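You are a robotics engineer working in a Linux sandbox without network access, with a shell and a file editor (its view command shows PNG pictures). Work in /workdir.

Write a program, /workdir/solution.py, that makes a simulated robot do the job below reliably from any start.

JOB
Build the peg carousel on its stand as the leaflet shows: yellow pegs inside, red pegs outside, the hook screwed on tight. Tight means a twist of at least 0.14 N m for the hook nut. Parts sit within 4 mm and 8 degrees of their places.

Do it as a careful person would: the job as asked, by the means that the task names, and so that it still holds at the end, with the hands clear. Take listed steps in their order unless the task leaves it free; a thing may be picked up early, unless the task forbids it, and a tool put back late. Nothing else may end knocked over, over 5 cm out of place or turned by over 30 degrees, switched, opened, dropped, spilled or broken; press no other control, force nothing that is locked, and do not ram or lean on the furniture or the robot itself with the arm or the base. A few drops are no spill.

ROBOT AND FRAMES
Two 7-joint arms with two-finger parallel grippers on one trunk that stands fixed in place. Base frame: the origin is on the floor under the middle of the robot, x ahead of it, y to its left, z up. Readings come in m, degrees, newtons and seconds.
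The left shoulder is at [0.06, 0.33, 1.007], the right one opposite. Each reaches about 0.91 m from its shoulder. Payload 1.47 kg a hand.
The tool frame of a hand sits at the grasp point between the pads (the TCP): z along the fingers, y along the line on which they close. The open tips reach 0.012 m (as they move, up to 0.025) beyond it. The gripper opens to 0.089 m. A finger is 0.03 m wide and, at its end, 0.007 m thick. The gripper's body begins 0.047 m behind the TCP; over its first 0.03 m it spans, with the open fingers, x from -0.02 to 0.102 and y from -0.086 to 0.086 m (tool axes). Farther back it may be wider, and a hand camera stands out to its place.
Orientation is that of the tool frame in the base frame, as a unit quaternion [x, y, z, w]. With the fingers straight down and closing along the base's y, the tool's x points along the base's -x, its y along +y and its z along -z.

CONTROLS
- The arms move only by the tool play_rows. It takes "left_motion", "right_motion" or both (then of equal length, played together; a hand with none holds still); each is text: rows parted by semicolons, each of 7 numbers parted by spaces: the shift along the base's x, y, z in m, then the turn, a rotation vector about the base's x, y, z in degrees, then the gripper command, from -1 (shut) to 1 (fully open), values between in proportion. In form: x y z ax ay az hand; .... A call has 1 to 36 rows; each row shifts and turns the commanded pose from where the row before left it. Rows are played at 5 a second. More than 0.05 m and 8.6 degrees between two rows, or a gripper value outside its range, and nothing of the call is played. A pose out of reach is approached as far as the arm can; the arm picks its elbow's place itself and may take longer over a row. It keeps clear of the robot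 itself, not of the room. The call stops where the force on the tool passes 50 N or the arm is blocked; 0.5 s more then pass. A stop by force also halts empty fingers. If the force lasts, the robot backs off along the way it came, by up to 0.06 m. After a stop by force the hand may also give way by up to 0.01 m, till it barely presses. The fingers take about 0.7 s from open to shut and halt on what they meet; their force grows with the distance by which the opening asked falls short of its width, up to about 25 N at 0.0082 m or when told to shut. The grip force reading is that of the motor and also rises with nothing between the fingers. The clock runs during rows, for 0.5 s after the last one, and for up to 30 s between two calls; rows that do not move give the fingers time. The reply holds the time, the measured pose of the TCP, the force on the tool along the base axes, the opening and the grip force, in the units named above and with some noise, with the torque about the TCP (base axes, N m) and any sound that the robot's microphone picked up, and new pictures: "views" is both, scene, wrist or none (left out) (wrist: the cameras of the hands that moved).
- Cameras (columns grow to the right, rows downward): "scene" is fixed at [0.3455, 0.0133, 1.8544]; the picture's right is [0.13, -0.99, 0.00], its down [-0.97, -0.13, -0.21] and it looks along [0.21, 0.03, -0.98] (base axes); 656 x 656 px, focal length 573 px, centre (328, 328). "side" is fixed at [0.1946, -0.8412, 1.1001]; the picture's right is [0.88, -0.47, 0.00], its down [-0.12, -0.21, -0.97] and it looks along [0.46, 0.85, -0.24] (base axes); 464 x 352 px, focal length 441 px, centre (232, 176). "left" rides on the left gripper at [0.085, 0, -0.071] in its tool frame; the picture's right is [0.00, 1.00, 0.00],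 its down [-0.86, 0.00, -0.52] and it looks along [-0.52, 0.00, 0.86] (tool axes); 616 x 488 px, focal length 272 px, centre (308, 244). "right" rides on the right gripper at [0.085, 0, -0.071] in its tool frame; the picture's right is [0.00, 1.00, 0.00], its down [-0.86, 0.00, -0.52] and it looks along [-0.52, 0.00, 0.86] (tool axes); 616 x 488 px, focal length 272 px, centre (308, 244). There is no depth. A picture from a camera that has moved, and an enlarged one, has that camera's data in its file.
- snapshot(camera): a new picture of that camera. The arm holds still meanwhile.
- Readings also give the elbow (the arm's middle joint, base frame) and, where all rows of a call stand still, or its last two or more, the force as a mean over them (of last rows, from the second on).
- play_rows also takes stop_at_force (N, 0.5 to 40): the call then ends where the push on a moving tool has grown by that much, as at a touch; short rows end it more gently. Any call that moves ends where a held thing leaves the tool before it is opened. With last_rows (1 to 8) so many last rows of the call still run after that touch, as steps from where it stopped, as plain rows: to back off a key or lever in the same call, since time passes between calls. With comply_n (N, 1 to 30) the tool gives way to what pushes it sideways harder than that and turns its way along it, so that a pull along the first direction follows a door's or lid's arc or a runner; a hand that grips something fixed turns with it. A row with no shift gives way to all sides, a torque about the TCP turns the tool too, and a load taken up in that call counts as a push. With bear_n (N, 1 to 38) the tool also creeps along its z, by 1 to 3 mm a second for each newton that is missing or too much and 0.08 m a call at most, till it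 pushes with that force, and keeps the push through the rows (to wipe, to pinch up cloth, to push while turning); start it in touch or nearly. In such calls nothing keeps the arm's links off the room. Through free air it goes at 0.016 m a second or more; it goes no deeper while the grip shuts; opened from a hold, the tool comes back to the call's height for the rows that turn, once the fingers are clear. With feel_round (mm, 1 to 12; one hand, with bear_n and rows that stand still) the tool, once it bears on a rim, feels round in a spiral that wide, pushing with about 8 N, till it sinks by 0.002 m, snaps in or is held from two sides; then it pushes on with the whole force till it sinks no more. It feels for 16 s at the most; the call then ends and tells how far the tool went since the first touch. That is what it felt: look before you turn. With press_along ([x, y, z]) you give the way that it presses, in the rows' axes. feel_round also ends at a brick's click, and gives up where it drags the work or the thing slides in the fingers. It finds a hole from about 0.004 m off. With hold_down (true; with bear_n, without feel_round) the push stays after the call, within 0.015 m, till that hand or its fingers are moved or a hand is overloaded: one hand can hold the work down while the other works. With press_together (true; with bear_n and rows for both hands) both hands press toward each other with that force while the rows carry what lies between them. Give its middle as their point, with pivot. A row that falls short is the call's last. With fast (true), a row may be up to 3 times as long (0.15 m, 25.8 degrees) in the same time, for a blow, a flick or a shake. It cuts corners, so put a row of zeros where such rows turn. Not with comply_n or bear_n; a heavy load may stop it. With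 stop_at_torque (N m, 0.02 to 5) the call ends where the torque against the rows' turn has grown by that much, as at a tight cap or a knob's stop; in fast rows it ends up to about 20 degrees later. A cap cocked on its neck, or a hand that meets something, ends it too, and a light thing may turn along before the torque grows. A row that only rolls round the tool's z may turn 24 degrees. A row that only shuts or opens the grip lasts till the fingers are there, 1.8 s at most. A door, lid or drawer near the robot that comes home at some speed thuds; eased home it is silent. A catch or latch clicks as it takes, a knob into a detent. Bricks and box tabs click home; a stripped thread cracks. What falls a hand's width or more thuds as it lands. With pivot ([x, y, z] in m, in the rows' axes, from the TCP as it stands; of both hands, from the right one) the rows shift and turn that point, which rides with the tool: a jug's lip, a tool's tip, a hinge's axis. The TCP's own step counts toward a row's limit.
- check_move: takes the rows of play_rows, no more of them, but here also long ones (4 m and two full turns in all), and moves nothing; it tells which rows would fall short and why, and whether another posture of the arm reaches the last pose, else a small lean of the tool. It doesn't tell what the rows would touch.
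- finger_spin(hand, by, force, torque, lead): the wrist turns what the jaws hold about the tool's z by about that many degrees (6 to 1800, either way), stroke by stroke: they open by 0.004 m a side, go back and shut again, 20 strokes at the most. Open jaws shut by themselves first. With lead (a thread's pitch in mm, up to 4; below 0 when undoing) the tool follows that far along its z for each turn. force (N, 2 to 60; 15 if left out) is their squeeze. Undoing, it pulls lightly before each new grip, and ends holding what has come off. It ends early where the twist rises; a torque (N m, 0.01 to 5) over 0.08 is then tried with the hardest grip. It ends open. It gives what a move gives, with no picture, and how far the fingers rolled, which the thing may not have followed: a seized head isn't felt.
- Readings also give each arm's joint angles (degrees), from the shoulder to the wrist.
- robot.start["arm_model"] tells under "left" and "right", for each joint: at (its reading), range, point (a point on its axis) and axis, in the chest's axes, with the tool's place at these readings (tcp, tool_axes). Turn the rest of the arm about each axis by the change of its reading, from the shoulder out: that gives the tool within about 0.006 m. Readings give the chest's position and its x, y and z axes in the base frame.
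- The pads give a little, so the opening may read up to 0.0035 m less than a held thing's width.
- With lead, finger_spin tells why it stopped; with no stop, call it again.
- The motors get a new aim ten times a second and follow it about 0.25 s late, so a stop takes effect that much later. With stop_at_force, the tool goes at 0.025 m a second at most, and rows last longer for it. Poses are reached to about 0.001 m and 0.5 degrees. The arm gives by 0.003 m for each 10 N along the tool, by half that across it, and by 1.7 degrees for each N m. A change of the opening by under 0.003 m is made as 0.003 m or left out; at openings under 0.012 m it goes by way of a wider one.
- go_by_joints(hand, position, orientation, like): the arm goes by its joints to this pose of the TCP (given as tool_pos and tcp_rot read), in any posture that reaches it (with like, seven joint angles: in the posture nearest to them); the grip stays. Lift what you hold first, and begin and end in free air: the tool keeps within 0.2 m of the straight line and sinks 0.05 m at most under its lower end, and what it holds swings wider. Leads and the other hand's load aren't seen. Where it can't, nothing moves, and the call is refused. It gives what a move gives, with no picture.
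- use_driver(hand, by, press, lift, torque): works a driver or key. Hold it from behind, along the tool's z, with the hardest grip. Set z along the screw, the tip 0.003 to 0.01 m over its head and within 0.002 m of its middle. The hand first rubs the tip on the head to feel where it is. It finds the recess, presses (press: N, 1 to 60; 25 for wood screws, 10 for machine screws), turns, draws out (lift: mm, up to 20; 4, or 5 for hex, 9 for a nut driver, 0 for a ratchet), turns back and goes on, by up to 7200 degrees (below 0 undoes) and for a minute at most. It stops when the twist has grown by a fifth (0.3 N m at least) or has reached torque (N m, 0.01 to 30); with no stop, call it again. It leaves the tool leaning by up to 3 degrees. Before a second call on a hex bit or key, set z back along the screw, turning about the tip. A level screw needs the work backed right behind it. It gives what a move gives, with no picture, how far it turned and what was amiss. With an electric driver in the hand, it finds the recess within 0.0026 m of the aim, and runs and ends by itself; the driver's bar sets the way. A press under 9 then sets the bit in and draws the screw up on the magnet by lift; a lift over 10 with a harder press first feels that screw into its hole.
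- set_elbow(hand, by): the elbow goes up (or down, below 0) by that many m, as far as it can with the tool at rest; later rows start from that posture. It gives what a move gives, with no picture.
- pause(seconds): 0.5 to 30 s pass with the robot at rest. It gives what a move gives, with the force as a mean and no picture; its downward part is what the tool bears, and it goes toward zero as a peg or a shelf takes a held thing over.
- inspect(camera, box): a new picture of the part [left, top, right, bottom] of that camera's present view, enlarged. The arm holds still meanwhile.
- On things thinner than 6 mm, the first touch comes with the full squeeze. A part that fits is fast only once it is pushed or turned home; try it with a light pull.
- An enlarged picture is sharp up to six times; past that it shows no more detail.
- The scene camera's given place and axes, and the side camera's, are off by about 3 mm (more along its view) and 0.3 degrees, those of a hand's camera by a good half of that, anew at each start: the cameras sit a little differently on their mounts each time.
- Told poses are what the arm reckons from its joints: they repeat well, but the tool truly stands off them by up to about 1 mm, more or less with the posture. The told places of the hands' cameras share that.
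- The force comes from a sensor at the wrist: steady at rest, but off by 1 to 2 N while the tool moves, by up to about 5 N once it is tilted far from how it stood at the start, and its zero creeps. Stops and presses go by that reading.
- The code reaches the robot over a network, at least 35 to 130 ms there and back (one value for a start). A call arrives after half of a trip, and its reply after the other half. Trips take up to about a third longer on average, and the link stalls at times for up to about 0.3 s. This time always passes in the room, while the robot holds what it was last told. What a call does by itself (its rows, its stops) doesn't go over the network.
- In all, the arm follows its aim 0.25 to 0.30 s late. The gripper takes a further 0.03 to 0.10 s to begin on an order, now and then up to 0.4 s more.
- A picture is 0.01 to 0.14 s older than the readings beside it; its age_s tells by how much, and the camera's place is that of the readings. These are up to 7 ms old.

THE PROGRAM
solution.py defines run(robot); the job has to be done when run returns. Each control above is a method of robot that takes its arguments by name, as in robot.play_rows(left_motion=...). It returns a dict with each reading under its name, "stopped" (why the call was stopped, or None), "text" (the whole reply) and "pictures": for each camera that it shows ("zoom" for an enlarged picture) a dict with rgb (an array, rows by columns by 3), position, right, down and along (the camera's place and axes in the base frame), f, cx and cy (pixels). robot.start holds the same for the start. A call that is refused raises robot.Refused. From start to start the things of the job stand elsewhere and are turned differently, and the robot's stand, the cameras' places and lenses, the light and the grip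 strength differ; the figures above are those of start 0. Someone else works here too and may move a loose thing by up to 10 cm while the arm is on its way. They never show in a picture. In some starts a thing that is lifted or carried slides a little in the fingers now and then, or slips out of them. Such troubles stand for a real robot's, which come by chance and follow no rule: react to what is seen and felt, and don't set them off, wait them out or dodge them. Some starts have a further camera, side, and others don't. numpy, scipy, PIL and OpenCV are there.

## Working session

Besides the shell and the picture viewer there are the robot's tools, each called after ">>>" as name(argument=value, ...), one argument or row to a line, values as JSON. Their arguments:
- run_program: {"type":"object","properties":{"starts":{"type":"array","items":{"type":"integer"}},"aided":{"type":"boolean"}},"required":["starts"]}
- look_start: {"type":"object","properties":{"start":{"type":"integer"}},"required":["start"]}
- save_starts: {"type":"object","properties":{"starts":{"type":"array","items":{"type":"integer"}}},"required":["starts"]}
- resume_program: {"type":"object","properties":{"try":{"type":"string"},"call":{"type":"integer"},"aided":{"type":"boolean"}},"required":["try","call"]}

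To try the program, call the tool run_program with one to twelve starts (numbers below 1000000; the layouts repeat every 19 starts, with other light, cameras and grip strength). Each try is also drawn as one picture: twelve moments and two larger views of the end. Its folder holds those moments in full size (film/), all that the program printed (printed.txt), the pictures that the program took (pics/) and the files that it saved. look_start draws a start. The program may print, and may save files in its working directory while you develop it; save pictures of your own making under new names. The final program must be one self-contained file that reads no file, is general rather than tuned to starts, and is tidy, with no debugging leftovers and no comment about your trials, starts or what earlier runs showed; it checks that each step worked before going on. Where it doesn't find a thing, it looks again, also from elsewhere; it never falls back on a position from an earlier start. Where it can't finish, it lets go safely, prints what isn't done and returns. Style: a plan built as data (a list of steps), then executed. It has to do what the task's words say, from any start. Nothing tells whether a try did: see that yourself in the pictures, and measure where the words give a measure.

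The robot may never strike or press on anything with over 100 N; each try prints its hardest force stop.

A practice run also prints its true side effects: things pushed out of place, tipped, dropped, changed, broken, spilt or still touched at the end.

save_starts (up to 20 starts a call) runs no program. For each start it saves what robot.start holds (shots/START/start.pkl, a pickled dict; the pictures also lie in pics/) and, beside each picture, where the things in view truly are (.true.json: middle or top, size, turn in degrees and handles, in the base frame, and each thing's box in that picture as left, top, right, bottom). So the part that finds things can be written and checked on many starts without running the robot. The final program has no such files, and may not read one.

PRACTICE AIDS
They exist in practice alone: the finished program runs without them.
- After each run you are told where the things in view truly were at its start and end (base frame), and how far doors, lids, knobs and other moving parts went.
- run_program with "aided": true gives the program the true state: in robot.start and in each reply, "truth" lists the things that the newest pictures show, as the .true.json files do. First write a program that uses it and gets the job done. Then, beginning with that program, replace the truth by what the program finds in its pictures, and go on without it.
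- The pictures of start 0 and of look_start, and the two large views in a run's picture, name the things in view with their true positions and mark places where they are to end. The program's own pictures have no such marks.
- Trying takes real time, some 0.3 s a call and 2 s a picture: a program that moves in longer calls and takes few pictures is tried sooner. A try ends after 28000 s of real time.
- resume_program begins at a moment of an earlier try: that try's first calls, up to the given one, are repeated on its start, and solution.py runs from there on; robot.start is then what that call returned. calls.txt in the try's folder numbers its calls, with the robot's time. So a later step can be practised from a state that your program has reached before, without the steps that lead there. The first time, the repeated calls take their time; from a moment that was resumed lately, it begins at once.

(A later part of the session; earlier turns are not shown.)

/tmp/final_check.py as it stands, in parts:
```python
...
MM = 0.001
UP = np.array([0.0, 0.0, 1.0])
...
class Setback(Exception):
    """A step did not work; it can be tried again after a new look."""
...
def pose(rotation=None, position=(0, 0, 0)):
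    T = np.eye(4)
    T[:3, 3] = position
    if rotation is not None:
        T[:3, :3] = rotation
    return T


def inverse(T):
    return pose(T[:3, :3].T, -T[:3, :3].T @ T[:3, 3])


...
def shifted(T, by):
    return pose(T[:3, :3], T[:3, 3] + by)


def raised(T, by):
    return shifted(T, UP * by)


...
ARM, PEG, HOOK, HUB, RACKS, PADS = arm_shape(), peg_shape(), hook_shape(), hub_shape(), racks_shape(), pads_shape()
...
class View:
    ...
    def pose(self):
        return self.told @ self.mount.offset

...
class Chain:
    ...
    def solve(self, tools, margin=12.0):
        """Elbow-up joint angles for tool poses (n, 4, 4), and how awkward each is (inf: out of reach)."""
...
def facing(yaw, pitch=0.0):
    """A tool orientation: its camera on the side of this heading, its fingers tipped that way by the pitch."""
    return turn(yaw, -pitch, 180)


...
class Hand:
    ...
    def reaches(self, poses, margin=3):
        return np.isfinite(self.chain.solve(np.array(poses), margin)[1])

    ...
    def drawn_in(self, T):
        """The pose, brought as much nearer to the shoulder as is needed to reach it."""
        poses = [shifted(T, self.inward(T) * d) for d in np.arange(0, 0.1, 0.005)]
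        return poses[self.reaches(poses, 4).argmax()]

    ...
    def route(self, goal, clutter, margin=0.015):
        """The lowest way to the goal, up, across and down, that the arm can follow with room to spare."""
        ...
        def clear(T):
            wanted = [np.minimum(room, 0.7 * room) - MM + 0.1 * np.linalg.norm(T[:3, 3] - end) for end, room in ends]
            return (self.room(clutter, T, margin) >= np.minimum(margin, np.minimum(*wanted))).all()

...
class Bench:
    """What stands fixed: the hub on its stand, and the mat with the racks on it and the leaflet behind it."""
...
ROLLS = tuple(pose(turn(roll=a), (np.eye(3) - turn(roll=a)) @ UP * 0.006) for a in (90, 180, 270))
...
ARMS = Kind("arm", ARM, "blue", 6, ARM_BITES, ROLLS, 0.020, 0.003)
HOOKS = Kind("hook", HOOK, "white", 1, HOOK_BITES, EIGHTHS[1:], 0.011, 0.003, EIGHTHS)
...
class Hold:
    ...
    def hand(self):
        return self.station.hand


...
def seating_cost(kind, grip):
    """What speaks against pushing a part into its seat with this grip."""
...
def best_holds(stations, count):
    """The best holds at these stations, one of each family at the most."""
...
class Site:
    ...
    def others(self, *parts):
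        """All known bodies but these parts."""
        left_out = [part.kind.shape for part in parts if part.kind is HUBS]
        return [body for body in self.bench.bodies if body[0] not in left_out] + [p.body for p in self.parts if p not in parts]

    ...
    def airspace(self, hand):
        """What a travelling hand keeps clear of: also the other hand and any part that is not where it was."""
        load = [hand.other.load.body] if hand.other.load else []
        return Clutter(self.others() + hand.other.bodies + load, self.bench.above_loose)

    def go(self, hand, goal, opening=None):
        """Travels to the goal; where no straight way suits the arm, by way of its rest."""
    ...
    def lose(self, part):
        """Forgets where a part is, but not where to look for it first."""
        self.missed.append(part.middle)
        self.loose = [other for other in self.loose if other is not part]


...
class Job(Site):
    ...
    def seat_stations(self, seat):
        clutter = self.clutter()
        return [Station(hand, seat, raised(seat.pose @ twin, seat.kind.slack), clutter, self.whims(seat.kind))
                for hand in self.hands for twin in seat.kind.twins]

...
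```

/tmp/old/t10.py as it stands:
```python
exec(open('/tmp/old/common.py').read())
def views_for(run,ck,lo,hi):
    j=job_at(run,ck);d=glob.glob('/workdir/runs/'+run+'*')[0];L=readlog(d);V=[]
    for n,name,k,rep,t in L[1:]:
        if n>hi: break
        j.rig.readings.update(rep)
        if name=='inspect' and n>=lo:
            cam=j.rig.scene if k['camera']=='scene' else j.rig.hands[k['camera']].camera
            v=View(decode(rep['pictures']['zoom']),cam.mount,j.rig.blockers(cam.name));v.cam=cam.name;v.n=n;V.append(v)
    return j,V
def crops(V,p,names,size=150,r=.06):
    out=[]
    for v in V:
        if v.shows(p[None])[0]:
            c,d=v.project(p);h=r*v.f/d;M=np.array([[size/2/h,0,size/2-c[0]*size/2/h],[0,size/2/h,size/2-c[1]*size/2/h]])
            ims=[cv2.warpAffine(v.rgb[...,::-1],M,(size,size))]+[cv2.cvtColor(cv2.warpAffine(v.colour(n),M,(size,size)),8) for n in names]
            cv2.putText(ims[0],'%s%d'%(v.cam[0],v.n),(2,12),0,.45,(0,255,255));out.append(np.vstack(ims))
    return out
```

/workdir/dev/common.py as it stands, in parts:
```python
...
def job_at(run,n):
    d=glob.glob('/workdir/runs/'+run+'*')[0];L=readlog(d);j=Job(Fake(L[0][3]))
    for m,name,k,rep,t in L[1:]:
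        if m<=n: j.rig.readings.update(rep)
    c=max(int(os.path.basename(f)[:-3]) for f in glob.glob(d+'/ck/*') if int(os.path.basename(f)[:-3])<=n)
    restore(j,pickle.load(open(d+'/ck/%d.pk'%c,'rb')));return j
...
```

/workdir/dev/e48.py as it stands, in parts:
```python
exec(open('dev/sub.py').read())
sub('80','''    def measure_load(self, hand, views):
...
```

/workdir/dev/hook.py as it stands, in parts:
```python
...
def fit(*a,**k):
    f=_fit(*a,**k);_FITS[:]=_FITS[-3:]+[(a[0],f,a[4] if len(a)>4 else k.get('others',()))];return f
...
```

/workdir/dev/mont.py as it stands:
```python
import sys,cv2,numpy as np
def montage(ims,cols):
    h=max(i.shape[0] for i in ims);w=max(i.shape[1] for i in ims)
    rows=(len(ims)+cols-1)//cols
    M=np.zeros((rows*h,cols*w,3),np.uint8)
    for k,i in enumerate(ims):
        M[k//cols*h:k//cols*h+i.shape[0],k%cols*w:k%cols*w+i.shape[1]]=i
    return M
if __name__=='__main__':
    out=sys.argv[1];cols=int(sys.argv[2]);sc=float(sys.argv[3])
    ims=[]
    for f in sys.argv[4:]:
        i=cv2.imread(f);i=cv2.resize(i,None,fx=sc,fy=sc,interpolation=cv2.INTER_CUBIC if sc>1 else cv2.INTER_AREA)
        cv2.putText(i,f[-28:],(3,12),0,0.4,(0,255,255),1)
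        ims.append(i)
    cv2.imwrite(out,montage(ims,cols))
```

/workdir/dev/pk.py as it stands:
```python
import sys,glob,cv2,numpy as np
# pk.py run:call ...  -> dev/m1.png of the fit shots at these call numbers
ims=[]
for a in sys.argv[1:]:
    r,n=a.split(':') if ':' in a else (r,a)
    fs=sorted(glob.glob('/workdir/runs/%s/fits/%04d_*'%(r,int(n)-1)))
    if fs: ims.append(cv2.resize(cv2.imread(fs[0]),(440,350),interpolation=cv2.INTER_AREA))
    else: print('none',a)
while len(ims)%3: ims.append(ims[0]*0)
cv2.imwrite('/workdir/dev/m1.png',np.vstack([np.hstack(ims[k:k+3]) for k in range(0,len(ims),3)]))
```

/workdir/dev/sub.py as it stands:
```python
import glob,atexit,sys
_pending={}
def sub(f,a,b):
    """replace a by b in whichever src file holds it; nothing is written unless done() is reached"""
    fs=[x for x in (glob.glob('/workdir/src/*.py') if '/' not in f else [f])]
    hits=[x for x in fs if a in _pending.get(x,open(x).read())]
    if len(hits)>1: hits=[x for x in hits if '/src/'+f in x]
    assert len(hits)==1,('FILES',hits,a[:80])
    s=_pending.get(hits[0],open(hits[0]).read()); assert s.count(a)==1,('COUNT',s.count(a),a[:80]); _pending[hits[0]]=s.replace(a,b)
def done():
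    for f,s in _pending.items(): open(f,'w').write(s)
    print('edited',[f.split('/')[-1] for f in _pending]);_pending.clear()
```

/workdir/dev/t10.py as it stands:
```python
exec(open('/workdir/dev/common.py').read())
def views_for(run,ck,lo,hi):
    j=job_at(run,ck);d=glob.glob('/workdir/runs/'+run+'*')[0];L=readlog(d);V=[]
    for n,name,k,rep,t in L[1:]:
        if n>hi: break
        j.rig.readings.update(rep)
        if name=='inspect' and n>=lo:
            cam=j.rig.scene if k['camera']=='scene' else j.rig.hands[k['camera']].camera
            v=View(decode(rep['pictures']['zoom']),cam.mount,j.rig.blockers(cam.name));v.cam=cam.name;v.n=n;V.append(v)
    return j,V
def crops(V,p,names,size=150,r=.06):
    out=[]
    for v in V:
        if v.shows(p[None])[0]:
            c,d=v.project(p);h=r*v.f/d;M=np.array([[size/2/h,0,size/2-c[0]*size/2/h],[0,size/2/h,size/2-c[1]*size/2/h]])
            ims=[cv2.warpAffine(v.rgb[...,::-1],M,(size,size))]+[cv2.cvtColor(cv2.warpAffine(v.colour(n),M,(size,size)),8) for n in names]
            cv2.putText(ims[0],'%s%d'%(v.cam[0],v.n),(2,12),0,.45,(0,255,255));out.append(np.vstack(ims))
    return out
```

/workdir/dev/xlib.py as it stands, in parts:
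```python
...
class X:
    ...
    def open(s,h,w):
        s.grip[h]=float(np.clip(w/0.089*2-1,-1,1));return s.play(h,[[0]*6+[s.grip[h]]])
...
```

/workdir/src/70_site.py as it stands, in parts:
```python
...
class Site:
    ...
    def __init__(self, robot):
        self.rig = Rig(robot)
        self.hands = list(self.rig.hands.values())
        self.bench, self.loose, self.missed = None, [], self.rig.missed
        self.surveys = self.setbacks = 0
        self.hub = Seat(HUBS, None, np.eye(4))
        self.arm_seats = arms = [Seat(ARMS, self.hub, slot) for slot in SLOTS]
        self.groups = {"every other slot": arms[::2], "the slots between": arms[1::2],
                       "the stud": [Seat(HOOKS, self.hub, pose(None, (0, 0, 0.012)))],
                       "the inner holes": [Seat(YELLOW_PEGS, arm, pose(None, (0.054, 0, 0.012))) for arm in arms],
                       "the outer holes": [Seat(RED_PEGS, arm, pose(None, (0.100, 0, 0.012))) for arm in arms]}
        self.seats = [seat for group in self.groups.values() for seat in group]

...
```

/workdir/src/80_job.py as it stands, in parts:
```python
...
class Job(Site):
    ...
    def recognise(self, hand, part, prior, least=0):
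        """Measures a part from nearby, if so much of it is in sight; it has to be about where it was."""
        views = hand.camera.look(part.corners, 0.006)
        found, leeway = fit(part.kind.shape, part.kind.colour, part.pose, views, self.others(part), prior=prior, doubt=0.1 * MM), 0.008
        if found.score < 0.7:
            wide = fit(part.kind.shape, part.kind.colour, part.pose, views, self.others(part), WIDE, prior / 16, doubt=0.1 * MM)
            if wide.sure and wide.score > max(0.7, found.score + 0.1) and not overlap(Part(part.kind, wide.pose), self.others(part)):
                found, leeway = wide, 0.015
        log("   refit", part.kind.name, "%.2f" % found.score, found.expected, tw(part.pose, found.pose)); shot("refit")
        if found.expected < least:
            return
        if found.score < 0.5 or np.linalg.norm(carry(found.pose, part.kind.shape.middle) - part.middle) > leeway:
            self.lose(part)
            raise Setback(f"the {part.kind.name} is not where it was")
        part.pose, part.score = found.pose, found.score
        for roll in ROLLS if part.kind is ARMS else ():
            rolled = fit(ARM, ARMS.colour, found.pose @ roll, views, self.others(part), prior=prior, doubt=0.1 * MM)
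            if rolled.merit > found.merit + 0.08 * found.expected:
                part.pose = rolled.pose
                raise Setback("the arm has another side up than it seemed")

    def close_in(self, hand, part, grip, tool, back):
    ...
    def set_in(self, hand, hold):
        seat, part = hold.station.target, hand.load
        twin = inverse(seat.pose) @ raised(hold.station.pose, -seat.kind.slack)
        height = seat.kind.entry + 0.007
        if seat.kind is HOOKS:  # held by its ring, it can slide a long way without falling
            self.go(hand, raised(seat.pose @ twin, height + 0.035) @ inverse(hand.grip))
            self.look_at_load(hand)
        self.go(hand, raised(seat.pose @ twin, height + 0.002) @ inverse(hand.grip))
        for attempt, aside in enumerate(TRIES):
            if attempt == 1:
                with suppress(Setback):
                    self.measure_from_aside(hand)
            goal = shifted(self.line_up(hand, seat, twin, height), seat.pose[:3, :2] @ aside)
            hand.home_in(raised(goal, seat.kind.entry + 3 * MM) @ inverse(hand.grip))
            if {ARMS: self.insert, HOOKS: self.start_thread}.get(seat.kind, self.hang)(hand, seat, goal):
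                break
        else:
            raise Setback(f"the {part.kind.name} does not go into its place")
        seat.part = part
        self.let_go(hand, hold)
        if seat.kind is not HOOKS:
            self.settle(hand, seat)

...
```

```bash
cd /workdir && cat dev/t18.py dev/t17.py | head -70; grep -n "SETBACK" -B12 runs/039_start21/diag.txt | cut -c1-200 | head -50; grep -n "SETBACK" -B25 runs/039_start23/diag.txt | cut -c1-200 | head -50
```

```text
exec(open('/workdir/dev/t10.py').read())
for d in sorted(glob.glob('/workdir/runs/03[5-9]*')):
    run=os.path.basename(d)
    if not os.path.exists(d+'/diag.txt') or not glob.glob(d+'/ck/*'): continue
    lines=open(d+'/diag.txt').read().split('\n');out=[]
    for i,a in enumerate(lines):
        if a.endswith(' passed'):
            ck=int(a.split()[3]);b=[l for l in lines[max(0,i-4):i] if 'refit' in l]
            if not b or 'arm' not in b[-1]: continue
            n=int(b[-1][1:].split()[0])-1;n0=int([l for l in lines[max(0,i-7):i] if 'in hand' in l][-1][1:].split()[0])-1
            try: j,V=views_for(run,ck,n0,n)
            except Exception as e: continue
            c=pickle.load(open(d+'/ck/%d.pk'%ck,'rb'));T=[p[1] for a,p,g in c['hands'] if p][0];k=ARMS;pr=stiffness(1.2*MM,1)
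            o=''
            for W in ([V[0]],[V[-1]]):
                fs=[fit(k.shape,k.colour,T@w,W,j.others(),prior=pr,doubt=.1*MM) for w in (np.eye(4),*k.lookalikes)]
                alt=max(fs[1:],key=lambda f:f.merit);o+=' %.2f %+.2f'%(fs[0].score,(alt.merit-fs[0].merit)/fs[0].expected)
            out.append(o)
    if out: print(run,' | '.join(out),flush=True)
exec(open('/workdir/dev/t10.py').read())
import re
for run in sys.argv[1:]:
    d=glob.glob('/workdir/runs/'+run)[0];lines=open(d+'/diag.txt').read().split('\n');out=[];L=readlog(d)
    for a,b in zip(lines,lines[1:]):
        m=re.search(r"(?:plan \('|park )(arm|hook|yellow peg|red peg)'?,? (?:array\()?\[([^\]]*)\]",a)
        if m and 'refit' in b and (m.group(1) in ('arm','hook')):
            n=int(b[1:].split()[0])-1;at=np.array(m.group(2).replace(',',' ').split(),float)
            j,V=views_for(run,int(a[1:].split()[0])-1,n,n)
            p=min(j.loose,key=lambda p:np.linalg.norm(p.pose[:3,3]-at));k=p.kind;O=j.others(p);pr=stiffness((2*MM,2*MM,.8*MM),(1,1,3))
            fs=[fit(k.shape,k.colour,p.pose@w,V,O,prior=pr,doubt=.1*MM) for w in (np.eye(4),*k.lookalikes)]
            alt=max(fs[1:],key=lambda f:f.merit)
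            out.append('%s%.2f %+.2f'%(k.name[0],fs[0].score,(alt.merit-fs[0].merit)/fs[0].expected))
    print(run,' | '.join(out),flush=True)
1-[3 6] level
2-[19 34] bench [ 0.68   -0.1093  0.8181] [30.1  0.   0. ] [-0.0202  0.0001 -0.069 ]
3-[19 34] CK 18 bench
4-[27 43]    look around [0.659 0.161 0.749]
5-[42 57]    look around [ 0.66  -0.379  0.749]
6-[59 79]    look around [ 0.551 -0.157  0.779]
7-[74 126] survey arm[75, 76, 79, 81, 83, 92] yellow peg[65, 82, 88, 89, 90, 92] red peg[65, 75, 92, 93, 95, 98] hook[89]
8-[74 126] CK 73 survey
9-[74 126] park arm [ 0.705 -0.014  0.757]
10-[77 158]    refit arm 0.97 189 [-0.1  0.3  0.1  0.   0.1  0.3]
11-[79 162]    stop: stopped in row 8 (left hand): the force on the tool changed by as much as was asked; the commanded pose now lies on the row's line, as far along as th
12:[80 163] SETBACK in close_in : the fingers were stopped short of the arm
--
298-[559 1077]    TRUE True ('tilt 0.0 z 0.0 n6', 'gap', [-0.5, -0.5, -0.5])
299-[562 1080]    host [0.82] 221 [-0.7 -1.4 -0.7  0.3  0.6  0.1]
300-[562 1080]    check yellow peg [0.92, 0.87, 0.86, 0.21] 58 beside 0.2 proud 3.0 askew 1.0
301-[567 1094]    press -5.0 [-3.0, -1.7] [1.5 3.  6. ]
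302-[569 1099]    host [0.83] 177 [-0.  -1.7 -0.3  0.1  0.5 -0.6]
303-[569 1099]    check yellow peg [0.92, 0.92, 0.32, 0.23] 58 beside 0.1 proud 0.9 askew 1.4
304-[570 1099]    TRUE ('tilt 0.0 z -0.0 n6', 'gap', [-0.5, -0.5, -0.5])
305-[570 1099] CK 569 set in
306-[570 1099] plan ('yellow peg', array([ 0.745, -0.346,  0.796]), array([26., -0.,  0.]), 'r [0, 0, 6] ax1 f-1 p15 op14 lean15 c0.4', '->', 147, 'r [0, 0, 6] ax1 f-1 p15 op14 lean15 c0.3', []) 0.8s
307-[573 1109]    refit yellow peg 0.94 80 [-1.   0.9  0.9  0.  -0.5  0.2]
308-[576 1114]    seized 16.0 [-0.2 -1.3 -0.6] 28.4
309-[579 1121]    far 36 72
310:[579 1121] SETBACK in measure_load : the yellow peg cannot be made out in the fingers
123-[235 435] plan ('arm', array([0.715, 0.414, 0.781]), array([ 87.,  16., 180.]), 'l [100, 0, 6] ax1 f-1 p165 op14 lean1 c0.8', '->', 91, 'r [12, 0, 6] ax1 f1 p345 op11 lean15 c3.1', [np.float64(3.6
124-[237 442]    refit arm 0.87 264 [ 0.3 -0.2 -0.2  0.5  0.2 -0. ]
125-[240 447]    seized 19.1 [ 0.1  0.3 -0.4] 21.2
126-[241 449]   pass
127-[243 454]    far 182 147
128-[243 454]    in hand 0.88 [-1.3 -0.2 -0.4  0.3  0.3  0.2]
129-[245 458]    refit arm 0.79 236 [-0.   1.5 -1.6  0.2  0.4 -0.1]
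130-[248 463]    seized 12.1 [2.4 1.1 0.9] 20.8
131-[252 472] CK 251 passed
132-[254 479]    far 125 61
133-[254 479]    in hand 0.58 [ 0.6  0.3  0.6 -0.1 -0.1  0.2]
134-[254 479]    host [0.62, 0.69, 0.66, 0.69, 0.66, 0.64, 0.69, 0.64, 0.66, 0.63] 53 [ 0.7  0.9  1.8  0.  -0.   2.5]
135-[255 480]    lined up 0.63 [ 1.   0.8  1.8 -0.  -0.   2.5] left [-0.   0.2 27.   0.   0.3 -0.1]
136-[257 485]    lowered, left 0.2 [-0.5 -0.1  1.1] [-0.04 -0.04 -0.02]
137-[258 485]    far 130 35
138-[258 485]    in hand 0.78 [-1.1  0.2 -0.8 -0.1  0.8 -0.1]
139-[258 485]    inserted: beside 0.6 proud 1.3 askew 0.5
140-[261 488]    host [0.76] 50 [ 0.7  0.7  1.6 -0.   0.  -0.1]
141-[261 488]    check arm [0.07, 0.06, 0.06, 0.06] 236 beside 0.1 proud -0.3 askew 1.3
142-[265 500]    host [0.27, 0.18, 0.33, 0.28, 0.2, 0.57, 0.56, 0.55, 0.55, 0.53] 44 [-1.  -1.3  2.1  0.   0.   0. ]
143-[265 500]    check arm [0.04, 0.08, 0.05, 0.04] 245 beside 0.2 proud 5.4 askew 1.2
144-[267 503]    host [0.18] 34 [ 0.1 -0.1  0.2 -0.   0.   0. ]
145-[267 503]    check arm [0.08, 0.07, 0.08, 0.02] 238 beside 0.7 proud 11.1 askew 2.3
146-[270 514]    host [0.67, 0.7, 0.68, 0.58, 0.52, 0.77] 59 [ 1.3  0.5  1.4 -0.  -0.  -2.2]
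147-[270 514]    check arm [0.02, 0.02, 0.02, 0.03] 202 beside 0.1 proud 14.9 askew 0.5
148:[270 514] SETBACK in settle : the arm is not in its place
```

```bash
cd /workdir && cp -r src bak/src_045 && cat > dev/e49.py <<'EOF'
exec(open('dev/sub.py').read())
sub('80','''        for roll in ROLLS if part.kind is ARMS else ():
            rolled = fit(ARM, ARMS.colour, found.pose @ roll, views, self.others(part), prior=prior, doubt=0.1 * MM)
            if rolled.merit > found.merit + 0.08 * found.expected:
                part.pose = rolled.pose
                raise Setback("the arm has another side up than it seemed")
''','''        for roll in ROLLS if part.kind is ARMS and all(np.linalg.norm(part.middle - place) > 0.03 for place in self.doubted) else ():
            rolled = fit(ARM, ARMS.colour, found.pose @ roll, views, self.others(part), prior=prior, doubt=0.1 * MM)
            if rolled.merit > found.merit + 0.08 * found.expected:  # shade can mislead one view, so a new survey has the last word
                self.doubted.append(part.middle)
                self.lose(part)
                part.pose = rolled.pose
                raise Setback("the arm seems to have another side up")
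''')
sub('70','''        self.bench, self.loose, self.missed = None, [], self.rig.missed
''','''        self.bench, self.loose, self.missed, self.doubted = None, [], self.rig.missed, []
''')
sub('80','''            self.go(hand, raised(seat.pose @ twin, height + 0.035) @ inverse(hand.grip))
''','''            self.go(hand, hand.drawn_in(raised(seat.pose @ twin, height + 0.035) @ inverse(hand.grip)))
''')
done()
EOF
python dev/e49.py; cat dev/dry.py; cat src/30_kinematics.py
```

```text
edited ['80_job.py', '70_site.py']
exec(open('/workdir/dev/t10.py').read())
class Dry(Job):
    def pick(s,hold):
        s.cur=hold.station.target;s.loose.remove(s.cur);s.note='%s%s%.0f'%(s.cur.kind.name[0],'/'*bool(hold.station.cant),hold.cost);s.first=hold;return hold.hand
    def hand_over(s,hand,step): s.note+='~';return step.taker
    def survey(s): pass
    def set_in(s,hand,hold):
        seat=hold.station.target;seat.part,seat.home=s.cur,True;s.cur.pose=raised(hold.station.pose,-seat.kind.slack);s.out.append(s.note+'>%.0f'%hold.cost+(hold.hand.name[0]+'%.0f'%hold.hand.chain.roll(hold.hand.chain.solve(hold.tool[None])[0][0]))*(seat.kind is HOOKS))
        if seat.kind.shape is PEG:
            t=[(seat.part,carry(seat.pose,seat.kind.crown)),s.arm_end(s.arm_seats.index(seat.host)+3)];parts,pts=zip(*t)
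            if not pressing_poses(s.hands,pts,s.clutter(*parts)): s.out.append('NOPRESS')
    def set_down(s,hand,hold): s.cur.pose=hold.station.pose;s.loose.append(s.cur);s.out.append('('+s.note+')')
def dry(run):
    d=glob.glob('/workdir/runs/'+run)[0];cks=sorted(int(os.path.basename(f)[:-3]) for f in glob.glob(d+'/ck/*'))
    tags={c:pickle.load(open(d+'/ck/%d.pk'%c,'rb'))['tag'] for c in cks};s=[c for c in cks if tags[c]=='survey'][0]
    j,V=views_for(run,s,[c for c in cks if tags[c]=='bench'][0]+1,s)
    if any(map(j.lacking,KINDS)): j.search(V)
    j.__class__=Dry;j.out=[];j.setbacks=0;return j
if __name__=='__main__':
  for run in sys.argv[1:]:
    j=dry(run);t=time.time()
    try:
        j.make_room()
        for g in j.groups: j.out.append('|');j.fill(g)
    except Setback as e: j.out.append('FAIL %s'%e);pickle.dump([(p.kind.name,p.pose) for p in j.loose],open('/tmp/left_%s.pk'%run,'wb'))
    print(run,'%.0fs'%(time.time()-t),*j.out,flush=True)


# ---------------------------------------------------------------- the robot's arms

def about(axis, angle, vector):
    """Vectors turned about axes that are square to them; all three may be arrays."""
    return vector * np.cos(angle)[..., None] + np.cross(axis, vector) * np.sin(angle)[..., None]


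class Chain:
    """One arm's kinematics, with its joint axes as they lie when all readings are zero."""

    SWIVELS = np.radians([5, 20, -10, 35, -25, 50])

    def __init__(self, model, chest):
        self.points, self.axes = np.array(model["point"]), units(np.array(model["axis"]))
        links = self.links(-np.array(model["at"]))
        self.tool = chest @ links[-1] @ pose(np.array(model["tool_axes"]).T, model["tcp"])
        self.points = np.array([carry(chest @ T, p) for T, p in zip(links, self.points)])
        self.axes = np.array([(chest @ T)[:3, :3] @ a for T, a in zip(links, self.axes)])
        self.sense = np.sign(self.axes.sum(1))
        self.shoulder, self.elbow, self.wrist = self.points[[0, 3, 4]]
        self.range = np.array(model["range"])
        at = self.points / MM
        limbs = ((1, at[0], at[2], 85), (2, at[2], at[3], 80), (3, at[3], at[4], 100), (5, at[4], at[6] - 97 * UP, 70))
        self.limbs = [(link, Shape([np.vstack([a + ball(radius, 45), b + ball(radius, 45)])], 12)) for link, a, b, radius in limbs]

    def links(self, joints):
        """How each link is moved away from where it lies with all readings zero."""
        T, moves = np.eye(4), []
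        for point, axis, angle in zip(self.points, self.axes, np.radians(joints)):
            R = spin(axis * angle)
            T = T @ pose(R, point - R @ point)
            moves.append(T)
        return moves

    def roll(self, joints):
        """The wrist's roll about the tool's z; the two arms count it opposite ways."""
        return joints[..., 6] * self.sense[6]

    def bodies(self, joints):
        links = self.links(joints)
        return [(shape, links[link]) for link, shape in self.limbs]

    def solve(self, tools, margin=12.0):
        """Elbow-up joint angles for tool poses (n, 4, 4), and how awkward each is (inf: out of reach)."""
        upper, fore, hand = self.elbow - self.shoulder, self.wrist - self.elbow, self.tool[:3, 3] - self.wrist
        a, b = np.linalg.norm(upper), np.linalg.norm(fore)
        slant_a, slant_b = np.arctan2(upper[0], upper[2]), np.arctan2(fore[0], fore[2])
        z, tcp = tools[:, None, :3, 2], tools[:, None, :3, 3]
        swivel = -np.sign(self.shoulder[1]) * self.SWIVELS * np.ones((len(tools), 1))
        y5 = units(np.cross(tcp - hand[2] * z - self.shoulder, z)) * np.ones((len(self.SWIVELS), 1))
        for _ in range(12):
            before = y5
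            line = tcp - hand[0] * np.cross(y5, z) - hand[2] * z - self.shoulder
            fold = np.arccos(np.clip((dot(line, line) - a * a - b * b) / (2 * a * b), -1, 1))
            line = units(line)
            y3 = about(line, swivel, units(np.cross(UP, line)))
            z3 = about(y3, -slant_a - np.arctan2(b * np.sin(fold), a + b * np.cos(fold)), line)
            q4 = fold + slant_a - slant_b
            z4 = about(y3, q4, z3)
            y5 = units(y5 + 2 * units(np.cross(z4, z)))
        flip = np.where(np.cross(y3, z3)[..., 2] > 0, -1, 1)
        q1 = np.arctan2(flip * z3[..., 1], flip * z3[..., 0])
        q2 = flip * np.arccos(np.clip(z3[..., 2], -1, 1))
        y2 = np.stack([-np.sin(q1), np.cos(q1), 0 * q1], -1)
        q3, q5, q6, q7 = (np.arctan2(dot(np.cross(u, v), axis), dot(u, v)) for u, v, axis in (
            (y2, y3, z3), (y3, y5, z4), (z4, z, y5), (y5, -tools[:, None, :3, 1], z)))
        joints = np.degrees(np.stack([q1, q2, q3, q4, q5, q6, q7], -1)) * self.sense
        q4, q5, q6, q7 = np.moveaxis(abs(joints[..., 3:]), -1, 0)
        awkward = (abs(self.SWIVELS - self.SWIVELS[0]) + ramp(q4, 60, 35) + ramp(q4, 140, 160) + ramp(q5, 70, 130)
                   + 2 * ramp(q6, 40, 12) + ramp(q6, 120, 160) + 1.5 * ramp(q7, 135, 170))
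        allowed = ((joints > self.range[:, 0] + margin) & (joints < self.range[:, 1] - margin)).all(-1)
        allowed &= (q4 > 34 + margin / 2) & (q4 < 164 - margin / 2) & (joints[..., 5] > 8 + margin / 2)
        awkward[~allowed | (dot(before, y5) < 0.9998)] = np.inf
        rows, best = np.arange(len(tools)), awkward.argmin(1)
        return joints[rows, best], awkward[rows, best]
```

```bash
cd /workdir && cat > dev/t26.py <<'EOF'
exec(open('/workdir/dev/common.py').read())
# the hook's look pose: reachable and routable for every hold that the planner may choose?
for d in sorted(glob.glob('/workdir/runs/04[015]_*')):
    run=os.path.basename(d)
    if not os.path.exists(d+'/diag.txt'): continue
    L=[l for l in open(d+'/diag.txt') if "plan ('hook'" in l]
    if not L: continue
    n=int(L[0][1:].split()[0])-1
    j=job_at(run,n);seat=j.groups['the stud'][0];hook=[p for p in j.loose if p.kind is HOOKS][0];j.loose.remove(hook)
    res=[]
    for st in j.seat_stations(seat):
        for hold in best_holds([st],2):
            h=hold.hand;twin=inverse(seat.pose)@raised(st.pose,-HOOKS.slack);height=HOOKS.entry+.007
            raw=raised(seat.pose@twin,height+.035)@inverse(hold.grip.pose);pre=h.drawn_in(raw);low=raised(seat.pose@twin,height+.002)@inverse(hold.grip.pose)
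            keep=dict(j.rig.readings);h.load,h.grip=hook,hold.grip.pose
            q=h.chain.solve(pre[None],3)[0][0]
            j.rig.readings.update({h.name+'_tool_pos':pre[:3,3],h.name+'_tcp_rot':Rotation.from_matrix(pre[:3,:3]).as_quat(),h.name+'_joint angles':q,h.name+'_opening':.008})
            ok=bool(h.reaches([pre],4)[0]) and h.route(low,j.airspace(h)) is not None
            res.append((ok,np.linalg.norm((pre-raw)[:3,3]),bool(h.reaches([raw],3)[0])))
            j.rig.readings.clear();j.rig.readings.update(keep);h.load=None
    r=np.array(res)
    print(run,j.bench.hub[:2,3].round(2),'holds',len(r),'raw ok',int(r[:,2].sum()),'drawn ok',int(r[:,0].sum()),'max draw %.0f'%(r[:,1].max()*1e3),flush=True)
EOF
timeout 550 python dev/t26.py
```

```text
040_start100 [0.68 0.04] holds 16 raw ok 16 drawn ok 16 max draw 0
040_start101 [ 0.63 -0.06] holds 32 raw ok 32 drawn ok 32 max draw 0
040_start102 [0.63 0.09] holds 16 raw ok 16 drawn ok 16 max draw 0
040_start103 [ 0.63 -0.01] holds 32 raw ok 32 drawn ok 32 max draw 0
040_start104 [ 0.63 -0.01] holds 32 raw ok 32 drawn ok 32 max draw 0
040_start105 [ 0.63 -0.01] holds 32 raw ok 32 drawn ok 32 max draw 0
040_start106 [0.58 0.04] holds 32 raw ok 32 drawn ok 32 max draw 0
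040_start107 [0.58 0.04] holds 32 raw ok 32 drawn ok 32 max draw 0
040_start108 [ 0.68 -0.06] holds 16 raw ok 16 drawn ok 16 max draw 0
040_start109 [0.68 0.04] holds 16 raw ok 16 drawn ok 16 max draw 0
040_start110 [ 0.58 -0.06] holds 32 raw ok 32 drawn ok 32 max draw 0
041_start112 [0.63 0.04] holds 32 raw ok 32 drawn ok 32 max draw 0
041_start113 [ 0.58 -0.01] holds 32 raw ok 32 drawn ok 32 max draw 0
041_start114 [ 0.68 -0.01] holds 14 raw ok 0 drawn ok 14 max draw 5
041_start115 [0.68 0.04] holds 16 raw ok 16 drawn ok 16 max draw 0
041_start116 [ 0.68 -0.11] holds 16 raw ok 16 drawn ok 16 max draw 0
041_start117 [0.58 0.04] holds 32 raw ok 32 drawn ok 32 max draw 0
041_start118 [0.68 0.04] holds 16 raw ok 16 drawn ok 16 max draw 0
041_start22 [0.58 0.04] holds 32 raw ok 32 drawn ok 32 max draw 0
045_start124 [ 0.63 -0.01] holds 32 raw ok 32 drawn ok 32 max draw 0
045_start127 [ 0.68 -0.06] holds 16 raw ok 16 drawn ok 16 max draw 0
045_start128 [0.68 0.04] holds 16 raw ok 16 drawn ok 16 max draw 0
045_start129 [ 0.58 -0.06] holds 32 raw ok 32 drawn ok 32 max draw 0
045_start130 [ 0.58 -0.01] holds 32 raw ok 32 drawn ok 32 max draw 0
045_start131 [0.63 0.04] holds 32 raw ok 32 drawn ok 32 max draw 0
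045_start132 [ 0.58 -0.01] holds 32 raw ok 32 drawn ok 32 max draw 0
045_start133 [ 0.68 -0.01] holds 14 raw ok 0 drawn ok 14 max draw 5
```

```bash
cd /workdir && cat > dev/t27.py <<'EOF'
exec(open('/workdir/dev/common.py').read())
j=job_at('045_start133',389);seat=j.groups['the stud'][0];hook=[p for p in j.loose if p.kind is HOOKS][0];j.loose=[]
hub0,mat0=j.bench.hub.copy(),j.bench.mat.copy();P={s:s.part.pose.copy() for s in [j.hub]+j.seats if s.part}
for dx,dy in [(0,0),(0,.01),(.005,.01),(.01,.01),(.015,.01),(.02,.01),(.03,.01),(.05,.01),(.05,.05),(.05,-.05),(.05,.1)]:
    d=np.array([dx,dy,0]);j.bench=Bench(shifted(hub0,d),shifted(mat0,d))
    for s,T in P.items(): s.part.pose=shifted(T,d)
    H=best_holds(j.seat_stations(seat),3)
    nominal=next(g for g in HOOKS.grips if seating_cost(HOOKS,g)==0)
    T=pose(facing(0),seat.pose[:3,3]+UP*inverse(nominal.pose)[2,3])
    print(j.bench.hub[:2,3].round(3),[round(h.cost,1) for h in H],[[round(h.chain.solve(raised(T,z)[None],0)[0][0][3]) for z in (0,.01,.03)] for h in j.hands])
EOF
python dev/t27.py; for d in runs/045_*; do echo $d $(grep -c SETBACK $d/diag.txt) twist $(grep twist $d/diag.txt | tail -1 | awk '{print $4}' | cut -c1-5) tries $(grep -c "lined up" $d/diag.txt) $(grep -i "hardest" $d/*.txt | head -1); done
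```

```text
[ 0.68 -0.01] [np.float64(1.1), np.float64(1.2), np.float64(1.8)] [[36, 31, 23], [46, 44, 39]]
[0.68 0.  ] [] [[42, 39, 31], [42, 39, 31]]
[0.685 0.   ] [] [[36, 32, 23], [36, 32, 23]]
[0.69 0.  ] [] [[23, 23, 23], [23, 23, 23]]
[0.695 0.   ] [] [[23, 23, 23], [23, 23, 23]]
[0.7 0. ] [] [[23, 23, 23], [23, 23, 23]]
[0.71 0.  ] [] [[23, 23, 23], [23, 23, 23]]
[0.73 0.  ] [] [[23, 23, 23], [23, 23, 23]]
[0.73 0.04] [] [[23, 23, 23], [23, 23, 23]]
[ 0.73 -0.06] [] [[23, 23, 23], [23, 23, 23]]
[0.73 0.09] [] [[23, 23, 23], [23, 23, 23]]
runs/045_start124 3 twist 0.36 tries 19
runs/045_start127 1 twist 0.36 tries 19
runs/045_start128 0 twist 0.26 tries 19
runs/045_start129 1 twist 0.36 tries 19
runs/045_start130 0 twist 0.279 tries 19
runs/045_start131 1 twist 0.33 tries 19
runs/045_start132 0 twist 0.37 tries 19
runs/045_start133 12 twist tries 6
```

```bash
cd /workdir && grep -n "SETBACK" -B6 -A14 runs/045_start124/diag.txt | cut -c1-200; echo; grep -n "SETBACK" -B6 -A10 runs/045_start131/diag.txt | cut -c1-200
```

```text
48-[129 211]    check arm [0.93, 0.92, 0.55, 0.26] 261 beside 0.3 proud 0.9 askew 2.7
49-[129 211] CK 128 set in
50-[129 211] plan ('arm', array([0.625, 0.378, 0.769]), array([110.,  15.,   0.]), 'l [12, 0, 6] ax1 f1 p0 op6 lean15 c1.7', '->', -90, 'l [12, 0, 6] ax1 f1 p0 op12 lean0 c0.9', []) 1.7s
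51-[133 224]    refit arm 0.94 261 [ 0.1 -1.   0.1 -0.1 -0.1 -0. ]
52-[136 229]    seized 12.3 [0.3 0.2 0.2] 27.7
53-[137 231]    stop: stopped in row 7 (left hand): the held thing left the tool; the commanded pose is now the measured one
54:[137 231] SETBACK in pick : the arm slipped out of the fingers
55-[138 234] level
56-[138 234] CK 137 level
57-[138 234] bench [ 0.6303 -0.0097  0.8179] [30.3  0.   0. ] [-0.02   -0.0003 -0.069 ]
58-[138 234] CK 137 bench
59-[144 234]    look around [0.609 0.39  0.749]
60-[160 251] survey arm[75, 80, 87, 95] yellow peg[75, 79, 80, 87, 95, 95] red peg[71, 89, 92, 93, 93, 94] hook[109]
61-[160 251] CK 159 survey
62-[160 251] plan ('arm', array([0.574, 0.214, 0.772]), array([ 0.,  0., -0.]), 'l [12, 0, 6] ax1 f1 p0 op9 lean0 c3.6', '->', -90, 'l [12, 0, 6] ax1 f1 p0 op14 lean0 c1.4', []) 1.6s
63-[162 259]    refit arm 0.89 287 [ 0.3  0.1 -0.1 -0.1 -0.2 -0.1]
64-[165 264]    seized 12.0 [-0.1  0.   0.1] 27.8
65-[169 275]    far 117 77
66-[169 275]    in hand 0.76 [ 1.2  0.7 -0.  -0.3  0.2 -0.6]
67-[169 275]    host [0.95] 124 [ 0.8 -1.   0.5 -0.   0.   0. ]
68-[170 277]    lined up 0.95 [ 0.4  1.2  0.5  0.  -0.   0. ] left [ 0.1  0.2 27.  -0.   0.2  0. ]
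--
94-[216 345]    refit arm 0.86 189 [-0.2 -0.1 -0.3  0.5  0.   0. ]
95-[219 350]    seized 12.0 [-0.2  0.2 -0.1] 27.9
96-[220 352]   pass
97-[222 356]    far 88 96
98-[222 356]    in hand 0.46 [ 1.   0.3  2.  -0.1  1.7 -0.3]
99-[224 363]    refit arm 0.07 238 [-0.2  0.4 -0.  -0.   0.1 -0.5]
100:[224 363] SETBACK in recognise : the arm is not where it was
101-[225 369] put away
102-[227 372]    far 96 103
103-[227 372]    in hand 0.44 [ 0.8  0.   1.9  0.1  2.  -0.1]
104-[229 374]    stop: stopped in row 3 (left hand): the force on the tool changed by as much as was asked; the commanded pose now lies on the row's line, as far along as th
105-[230 376]    stop: stopped in row 3 (left hand): the force on the tool changed by as much as was asked; the commanded pose now lies on the row's line, as far along as th
106-[231 377]    stop: stopped in row 4 (left hand): the force on the tool changed by as much as was asked; the commanded pose now lies on the row's line, as far along as th
107-[231 377]    lowered, left 31.1 [0.2 0.2 0.3] [-0.04 -0.01  0.01]
108-[234 380]    refit arm 0.24 199 [ 1.8 -2.4 -0.6  0.8 -0.2 -1.3]
109-[235 384] level
110-[235 384] CK 234 level
111-[235 384] bench [ 0.6303 -0.0097  0.8179] [30.3  0.   0. ] [-0.02   -0.0003 -0.069 ]
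112-[235 384] CK 234 bench
113-[241 384]    look around [ 0.522 -0.12   0.749]
114-[256 397]    look around [0.49  0.169 0.749]
--
210-[438 778]    refit yellow peg 0.94 79 [-0.  -0.5  0.3  0.1 -0.6  0.1]
211-[441 782]    seized 16.0 [ 0.4 -0.8 -0.4] 27.6
212-[444 792]    far 38 74
213-[444 792]    in hand 0.62 [-0.9 -0.2  4.2  0.2  3.3 -0.1]
214-[444 792]    host [0.09, 0.17, 0.07, 0.91] 171 [ 1.   2.  -0.   0.   0.2  6.1]
215-[446 794]    far 43 76
216:[446 794] SETBACK in measure_load : the yellow peg cannot be made out in the fingers
217-[448 798]    far 24 40
218-[448 798]    in hand 0.42 [-1.6  1.3 -0.1 -0.  -0.1 -0. ]
219-[449 802]    host [0.84] 205 [ 1.  -0.5  0.2 -0.4  0.3  0. ]
220-[450 803]    lined up 0.84 [ 0.7  7.8 -0.1 -0.4  0.3  6.1] left [-0.5 -0.6 57.4 -0.   0.1  0.1]
221-[453 806]    lowered, left 42.0 [-0.4  0.4  0.3] [-0.05 -0.04  0.04]
222-[454 806]    unlike [10.2 21.  31.6 40.8 43.5] 2825
223-[455 809]    lowered, left 20.5 [ 0.7 -0.1  0.1] [-0.04  0.    0.04]
224-[456 809]    unlike [10.6 45.3 46.1 42.9 43.4] 2342
225-[459 812]    host [0.79] 209 [ 1.4 -0.4  0.3 -0.3  0.2  0.9]
226-[459 812]    check yellow peg [0.8, 0.8, 0.8, 0.56] 56 beside 0.1 proud 7.3 askew 0.4
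227-[463 826]    press -3.0 [-1.7, -0.8] [3.3 5.6]
228-[465 830]    host [0.53, 0.05, 0.92] 186 [-0.1 -3.  -0.5 -0.2  0.1 -0.1]
229-[465 830]    check yellow peg [0.88, 0.88, 0.35, 0.18] 69 beside 0.3 proud 0.9 askew 0.5
230-[465 830] CK 464 set in

217-[461 840]    press -7.0 [-4.9, -2.8] [4.4 4.6 4.9 7.6]
218-[463 845]    host [0.81] 175 [-0.4 -0.9 -0.2  0.1  0.7  0.2]
219-[463 845]    check yellow peg [0.92, 0.92, 0.55, 0.27] 58 beside 0.2 proud 0.5 askew 1.4
220-[463 845] CK 462 set in
221-[463 845] plan ('yellow peg', array([ 0.451, -0.015,  0.818]), array([92.,  0., -0.]), 'l [0, 0, 6] ax1 f1 p345 op14 lean14 c0.3', '->', 26, 'l [0, 0, 6] ax1 f1 p345 op13 lean15 c0.3', []) 1.3s
222-[466 853]    refit yellow peg 0.96 118 [ -0.7  -4.1 -16.9  -0.1  -0.8   0.1]
223:[466 853] SETBACK in recognise : the yellow peg is not where it was
224-[467 858] level
225-[469 864]    star [0.82, 0.77, 0.83, 0.83, 0.82, 0.82, 0.81, 0.82, 0.83] 720 [-1.2 -3.1  1.9 -0.3  0.4  0.3]
226-[469 864] CK 468 level
227-[469 864] bench [0.6309 0.036  0.8192] [30.2  0.   0. ] [-0.0202  0.0029 -0.069 ]
228-[469 864] CK 468 bench
229-[469 864] tighten
230-[469 864] CK 468 tighten
231-[469 864] level
232-[471 867]    star [0.84, 0.84, 0.84, 0.83, 0.84, 0.82, 0.82, 0.82, 0.83] 729 [ 0.1 -0.1  2.  -0.3  0.3  0. ]
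233-[471 867] CK 470 level
```

```bash
cd /workdir && sed -n 88,125p runs/045_start124/diag.txt | cut -c1-230; python dev/pk.py 045_start124:216 222 224 227 234 444
```

```text
[211 333]    in hand 0.87 [-1.1 -0.   0.3 -0.1 -0.  -0. ]
[211 333]    inserted: beside 0.8 proud 0.6
[214 336]    host [0.93] 101 [ 1.9 -0.8 -0.1 -0.   0.  -0.1]
[214 336]    check arm [0.97, 0.97, 0.52, 0.25] 268 beside 0.5 proud 0.9 askew 1.8
[214 336] CK 213 set in
[214 336] plan ('arm', array([0.62 , 0.347, 0.759]), array([84.,  0., 90.]), 'l [77, 0, 6] ax2 f1 p270 op12 lean0 c0.6', '->', -150, 'r [25, 0, 6] ax1 f1 p0 op12 lean0 c1.8', [np.float64(3.3)]) 4.8s
[216 345]    refit arm 0.86 189 [-0.2 -0.1 -0.3  0.5  0.   0. ]
[219 350]    seized 12.0 [-0.2  0.2 -0.1] 27.9
[220 352]   pass
[222 356]    far 88 96
[222 356]    in hand 0.46 [ 1.   0.3  2.  -0.1  1.7 -0.3]
[224 363]    refit arm 0.07 238 [-0.2  0.4 -0.  -0.   0.1 -0.5]
[224 363] SETBACK in recognise : the arm is not where it was
[225 369] put away
[227 372]    far 96 103
[227 372]    in hand 0.44 [ 0.8  0.   1.9  0.1  2.  -0.1]
[229 374]    stop: stopped in row 3 (left hand): the force on the tool changed by as much as was asked; the commanded pose now lies on the row's line, as far along as th
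[230 376]    stop: stopped in row 3 (left hand): the force on the tool changed by as much as was asked; the commanded pose now lies on the row's line, as far along as th
[231 377]    stop: stopped in row 4 (left hand): the force on the tool changed by as much as was asked; the commanded pose now lies on the row's line, as far along as th
[231 377]    lowered, left 31.1 [0.2 0.2 0.3] [-0.04 -0.01  0.01]
[234 380]    refit arm 0.24 199 [ 1.8 -2.4 -0.6  0.8 -0.2 -1.3]
[235 384] level
[235 384] CK 234 level
[235 384] bench [ 0.6303 -0.0097  0.8179] [30.3  0.   0. ] [-0.02   -0.0003 -0.069 ]
[235 384] CK 234 bench
[241 384]    look around [ 0.522 -0.12   0.749]
[256 397]    look around [0.49  0.169 0.749]
[273 419] survey arm[85, 88] yellow peg[75, 79, 80, 87, 95, 95] red peg[71, 89, 92, 93, 93, 94] hook[109]
[273 419] CK 272 survey
[273 419] plan ('arm', array([0.686, 0.295, 0.774]), array([178.,   0.,  14.]), 'l [12, 0, 6] ax1 f1 p0 op11 lean14 c0.5', '->', -30, 'l [12, 0, 6] ax1 f1 p0 op8 lean0 c5.3', []) 1.5s
[275 430]    refit arm 0.89 275 [ 0.   0.5  0.3 -0.2 -0.4 -0. ]
[278 435]    seized 12.0 [-0.4  0.3  0.1] 28.0
[281 444]    far 109 85
[281 444]    in hand 0.87 [-1.9  0.7 -0.3 -0.2  0.1 -0.3]
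[281 444]    host [0.87] 66 [ 1.5 -1.2  0.1 -0.  -0.   0.1]
[282 445]    lined up 0.87 [ 1.8  0.8  0.1  0.  -0.   0.1] left [ 0.  -0.1 27.2 -0.3  0.1 -0.2]
[284 449]    lowered, left 0.6 [-2.1  0.6  2.1] [0.04 0.05 0.  ]
[285 449]    far 135 49
```

View /workdir/dev/m1.png

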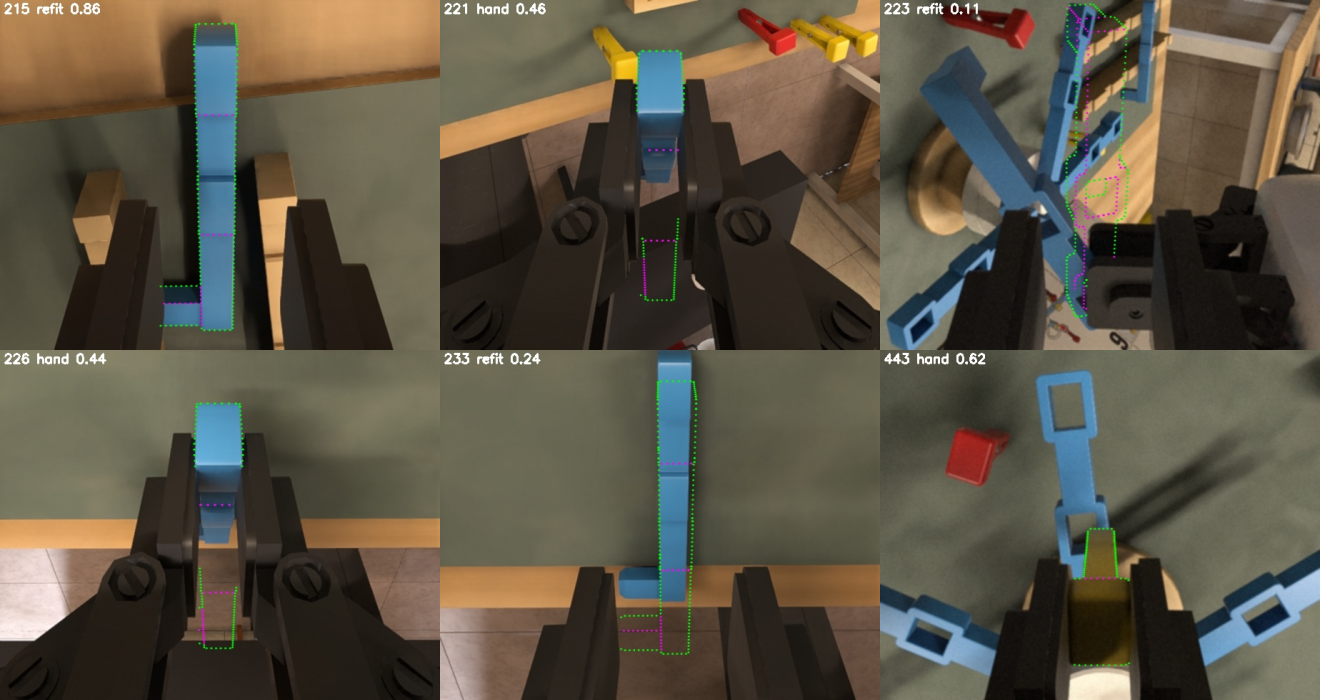

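```bash
cd /workdir && cat dev/t24.py dev/t10.py; grep -h "in hand" runs/03[6-9]*/diag.txt runs/04*/diag.txt | awk '{s=$5; b=int(s*10); c[b]++} END{for(k in c) print k, c[k]}' | sort -n
```

```text
import glob,re,os,numpy as np
for d in sorted(glob.glob('/workdir/runs/0[34]*')):
    if not os.path.exists(d+'/diag.txt') or int(os.path.basename(d)[:3])<34: continue
    D=open(d+'/diag.txt').read().split('\n');last=''
    for k,l in enumerate(D):
        if "] plan (" in l or '] park ' in l: last=re.sub(r'array|\s+',' ',l.split('] ',1)[1]);last=last[:18]+' '+(re.findall(r"'([lr] \[.*?) op",last) or [''])[0]
        m=re.search(r'in hand ([\d.]+) \[(.*)\]',l)
        if m:
            v=np.array(m.group(2).split(),float)
            if np.linalg.norm(v[:3])>4.5 or np.linalg.norm(v[3:])>5 or float(m.group(1))<.5: print(os.path.basename(d)[:12],l.split(']')[0],m.group(1),v.round(0).astype(int).tolist(),last)
        if 'cannot be made' in l: print(os.path.basename(d)[:12],l.split(']')[0],'FAIL',last)
exec(open('/workdir/dev/common.py').read())
def views_for(run,ck,lo,hi):
    j=job_at(run,ck);d=glob.glob('/workdir/runs/'+run+'*')[0];L=readlog(d);V=[]
    for n,name,k,rep,t in L[1:]:
        if n>hi: break
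        j.rig.readings.update(rep)
        if name=='inspect' and n>=lo:
            cam=j.rig.scene if k['camera']=='scene' else j.rig.hands[k['camera']].camera
            v=View(decode(rep['pictures']['zoom']),cam.mount,j.rig.blockers(cam.name));v.cam=cam.name;v.n=n;V.append(v)
    return j,V
def crops(V,p,names,size=150,r=.06):
    out=[]
    for v in V:
        if v.shows(p[None])[0]:
            c,d=v.project(p);h=r*v.f/d;M=np.array([[size/2/h,0,size/2-c[0]*size/2/h],[0,size/2/h,size/2-c[1]*size/2/h]])
            ims=[cv2.warpAffine(v.rgb[...,::-1],M,(size,size))]+[cv2.cvtColor(cv2.warpAffine(v.colour(n),M,(size,size)),8) for n in names]
            cv2.putText(ims[0],'%s%d'%(v.cam[0],v.n),(2,12),0,.45,(0,255,255));out.append(np.vstack(ims))
    return out
3 3
4 29
5 45
6 101
7 254
8 566
9 454
10 45
11 56
12 2
```

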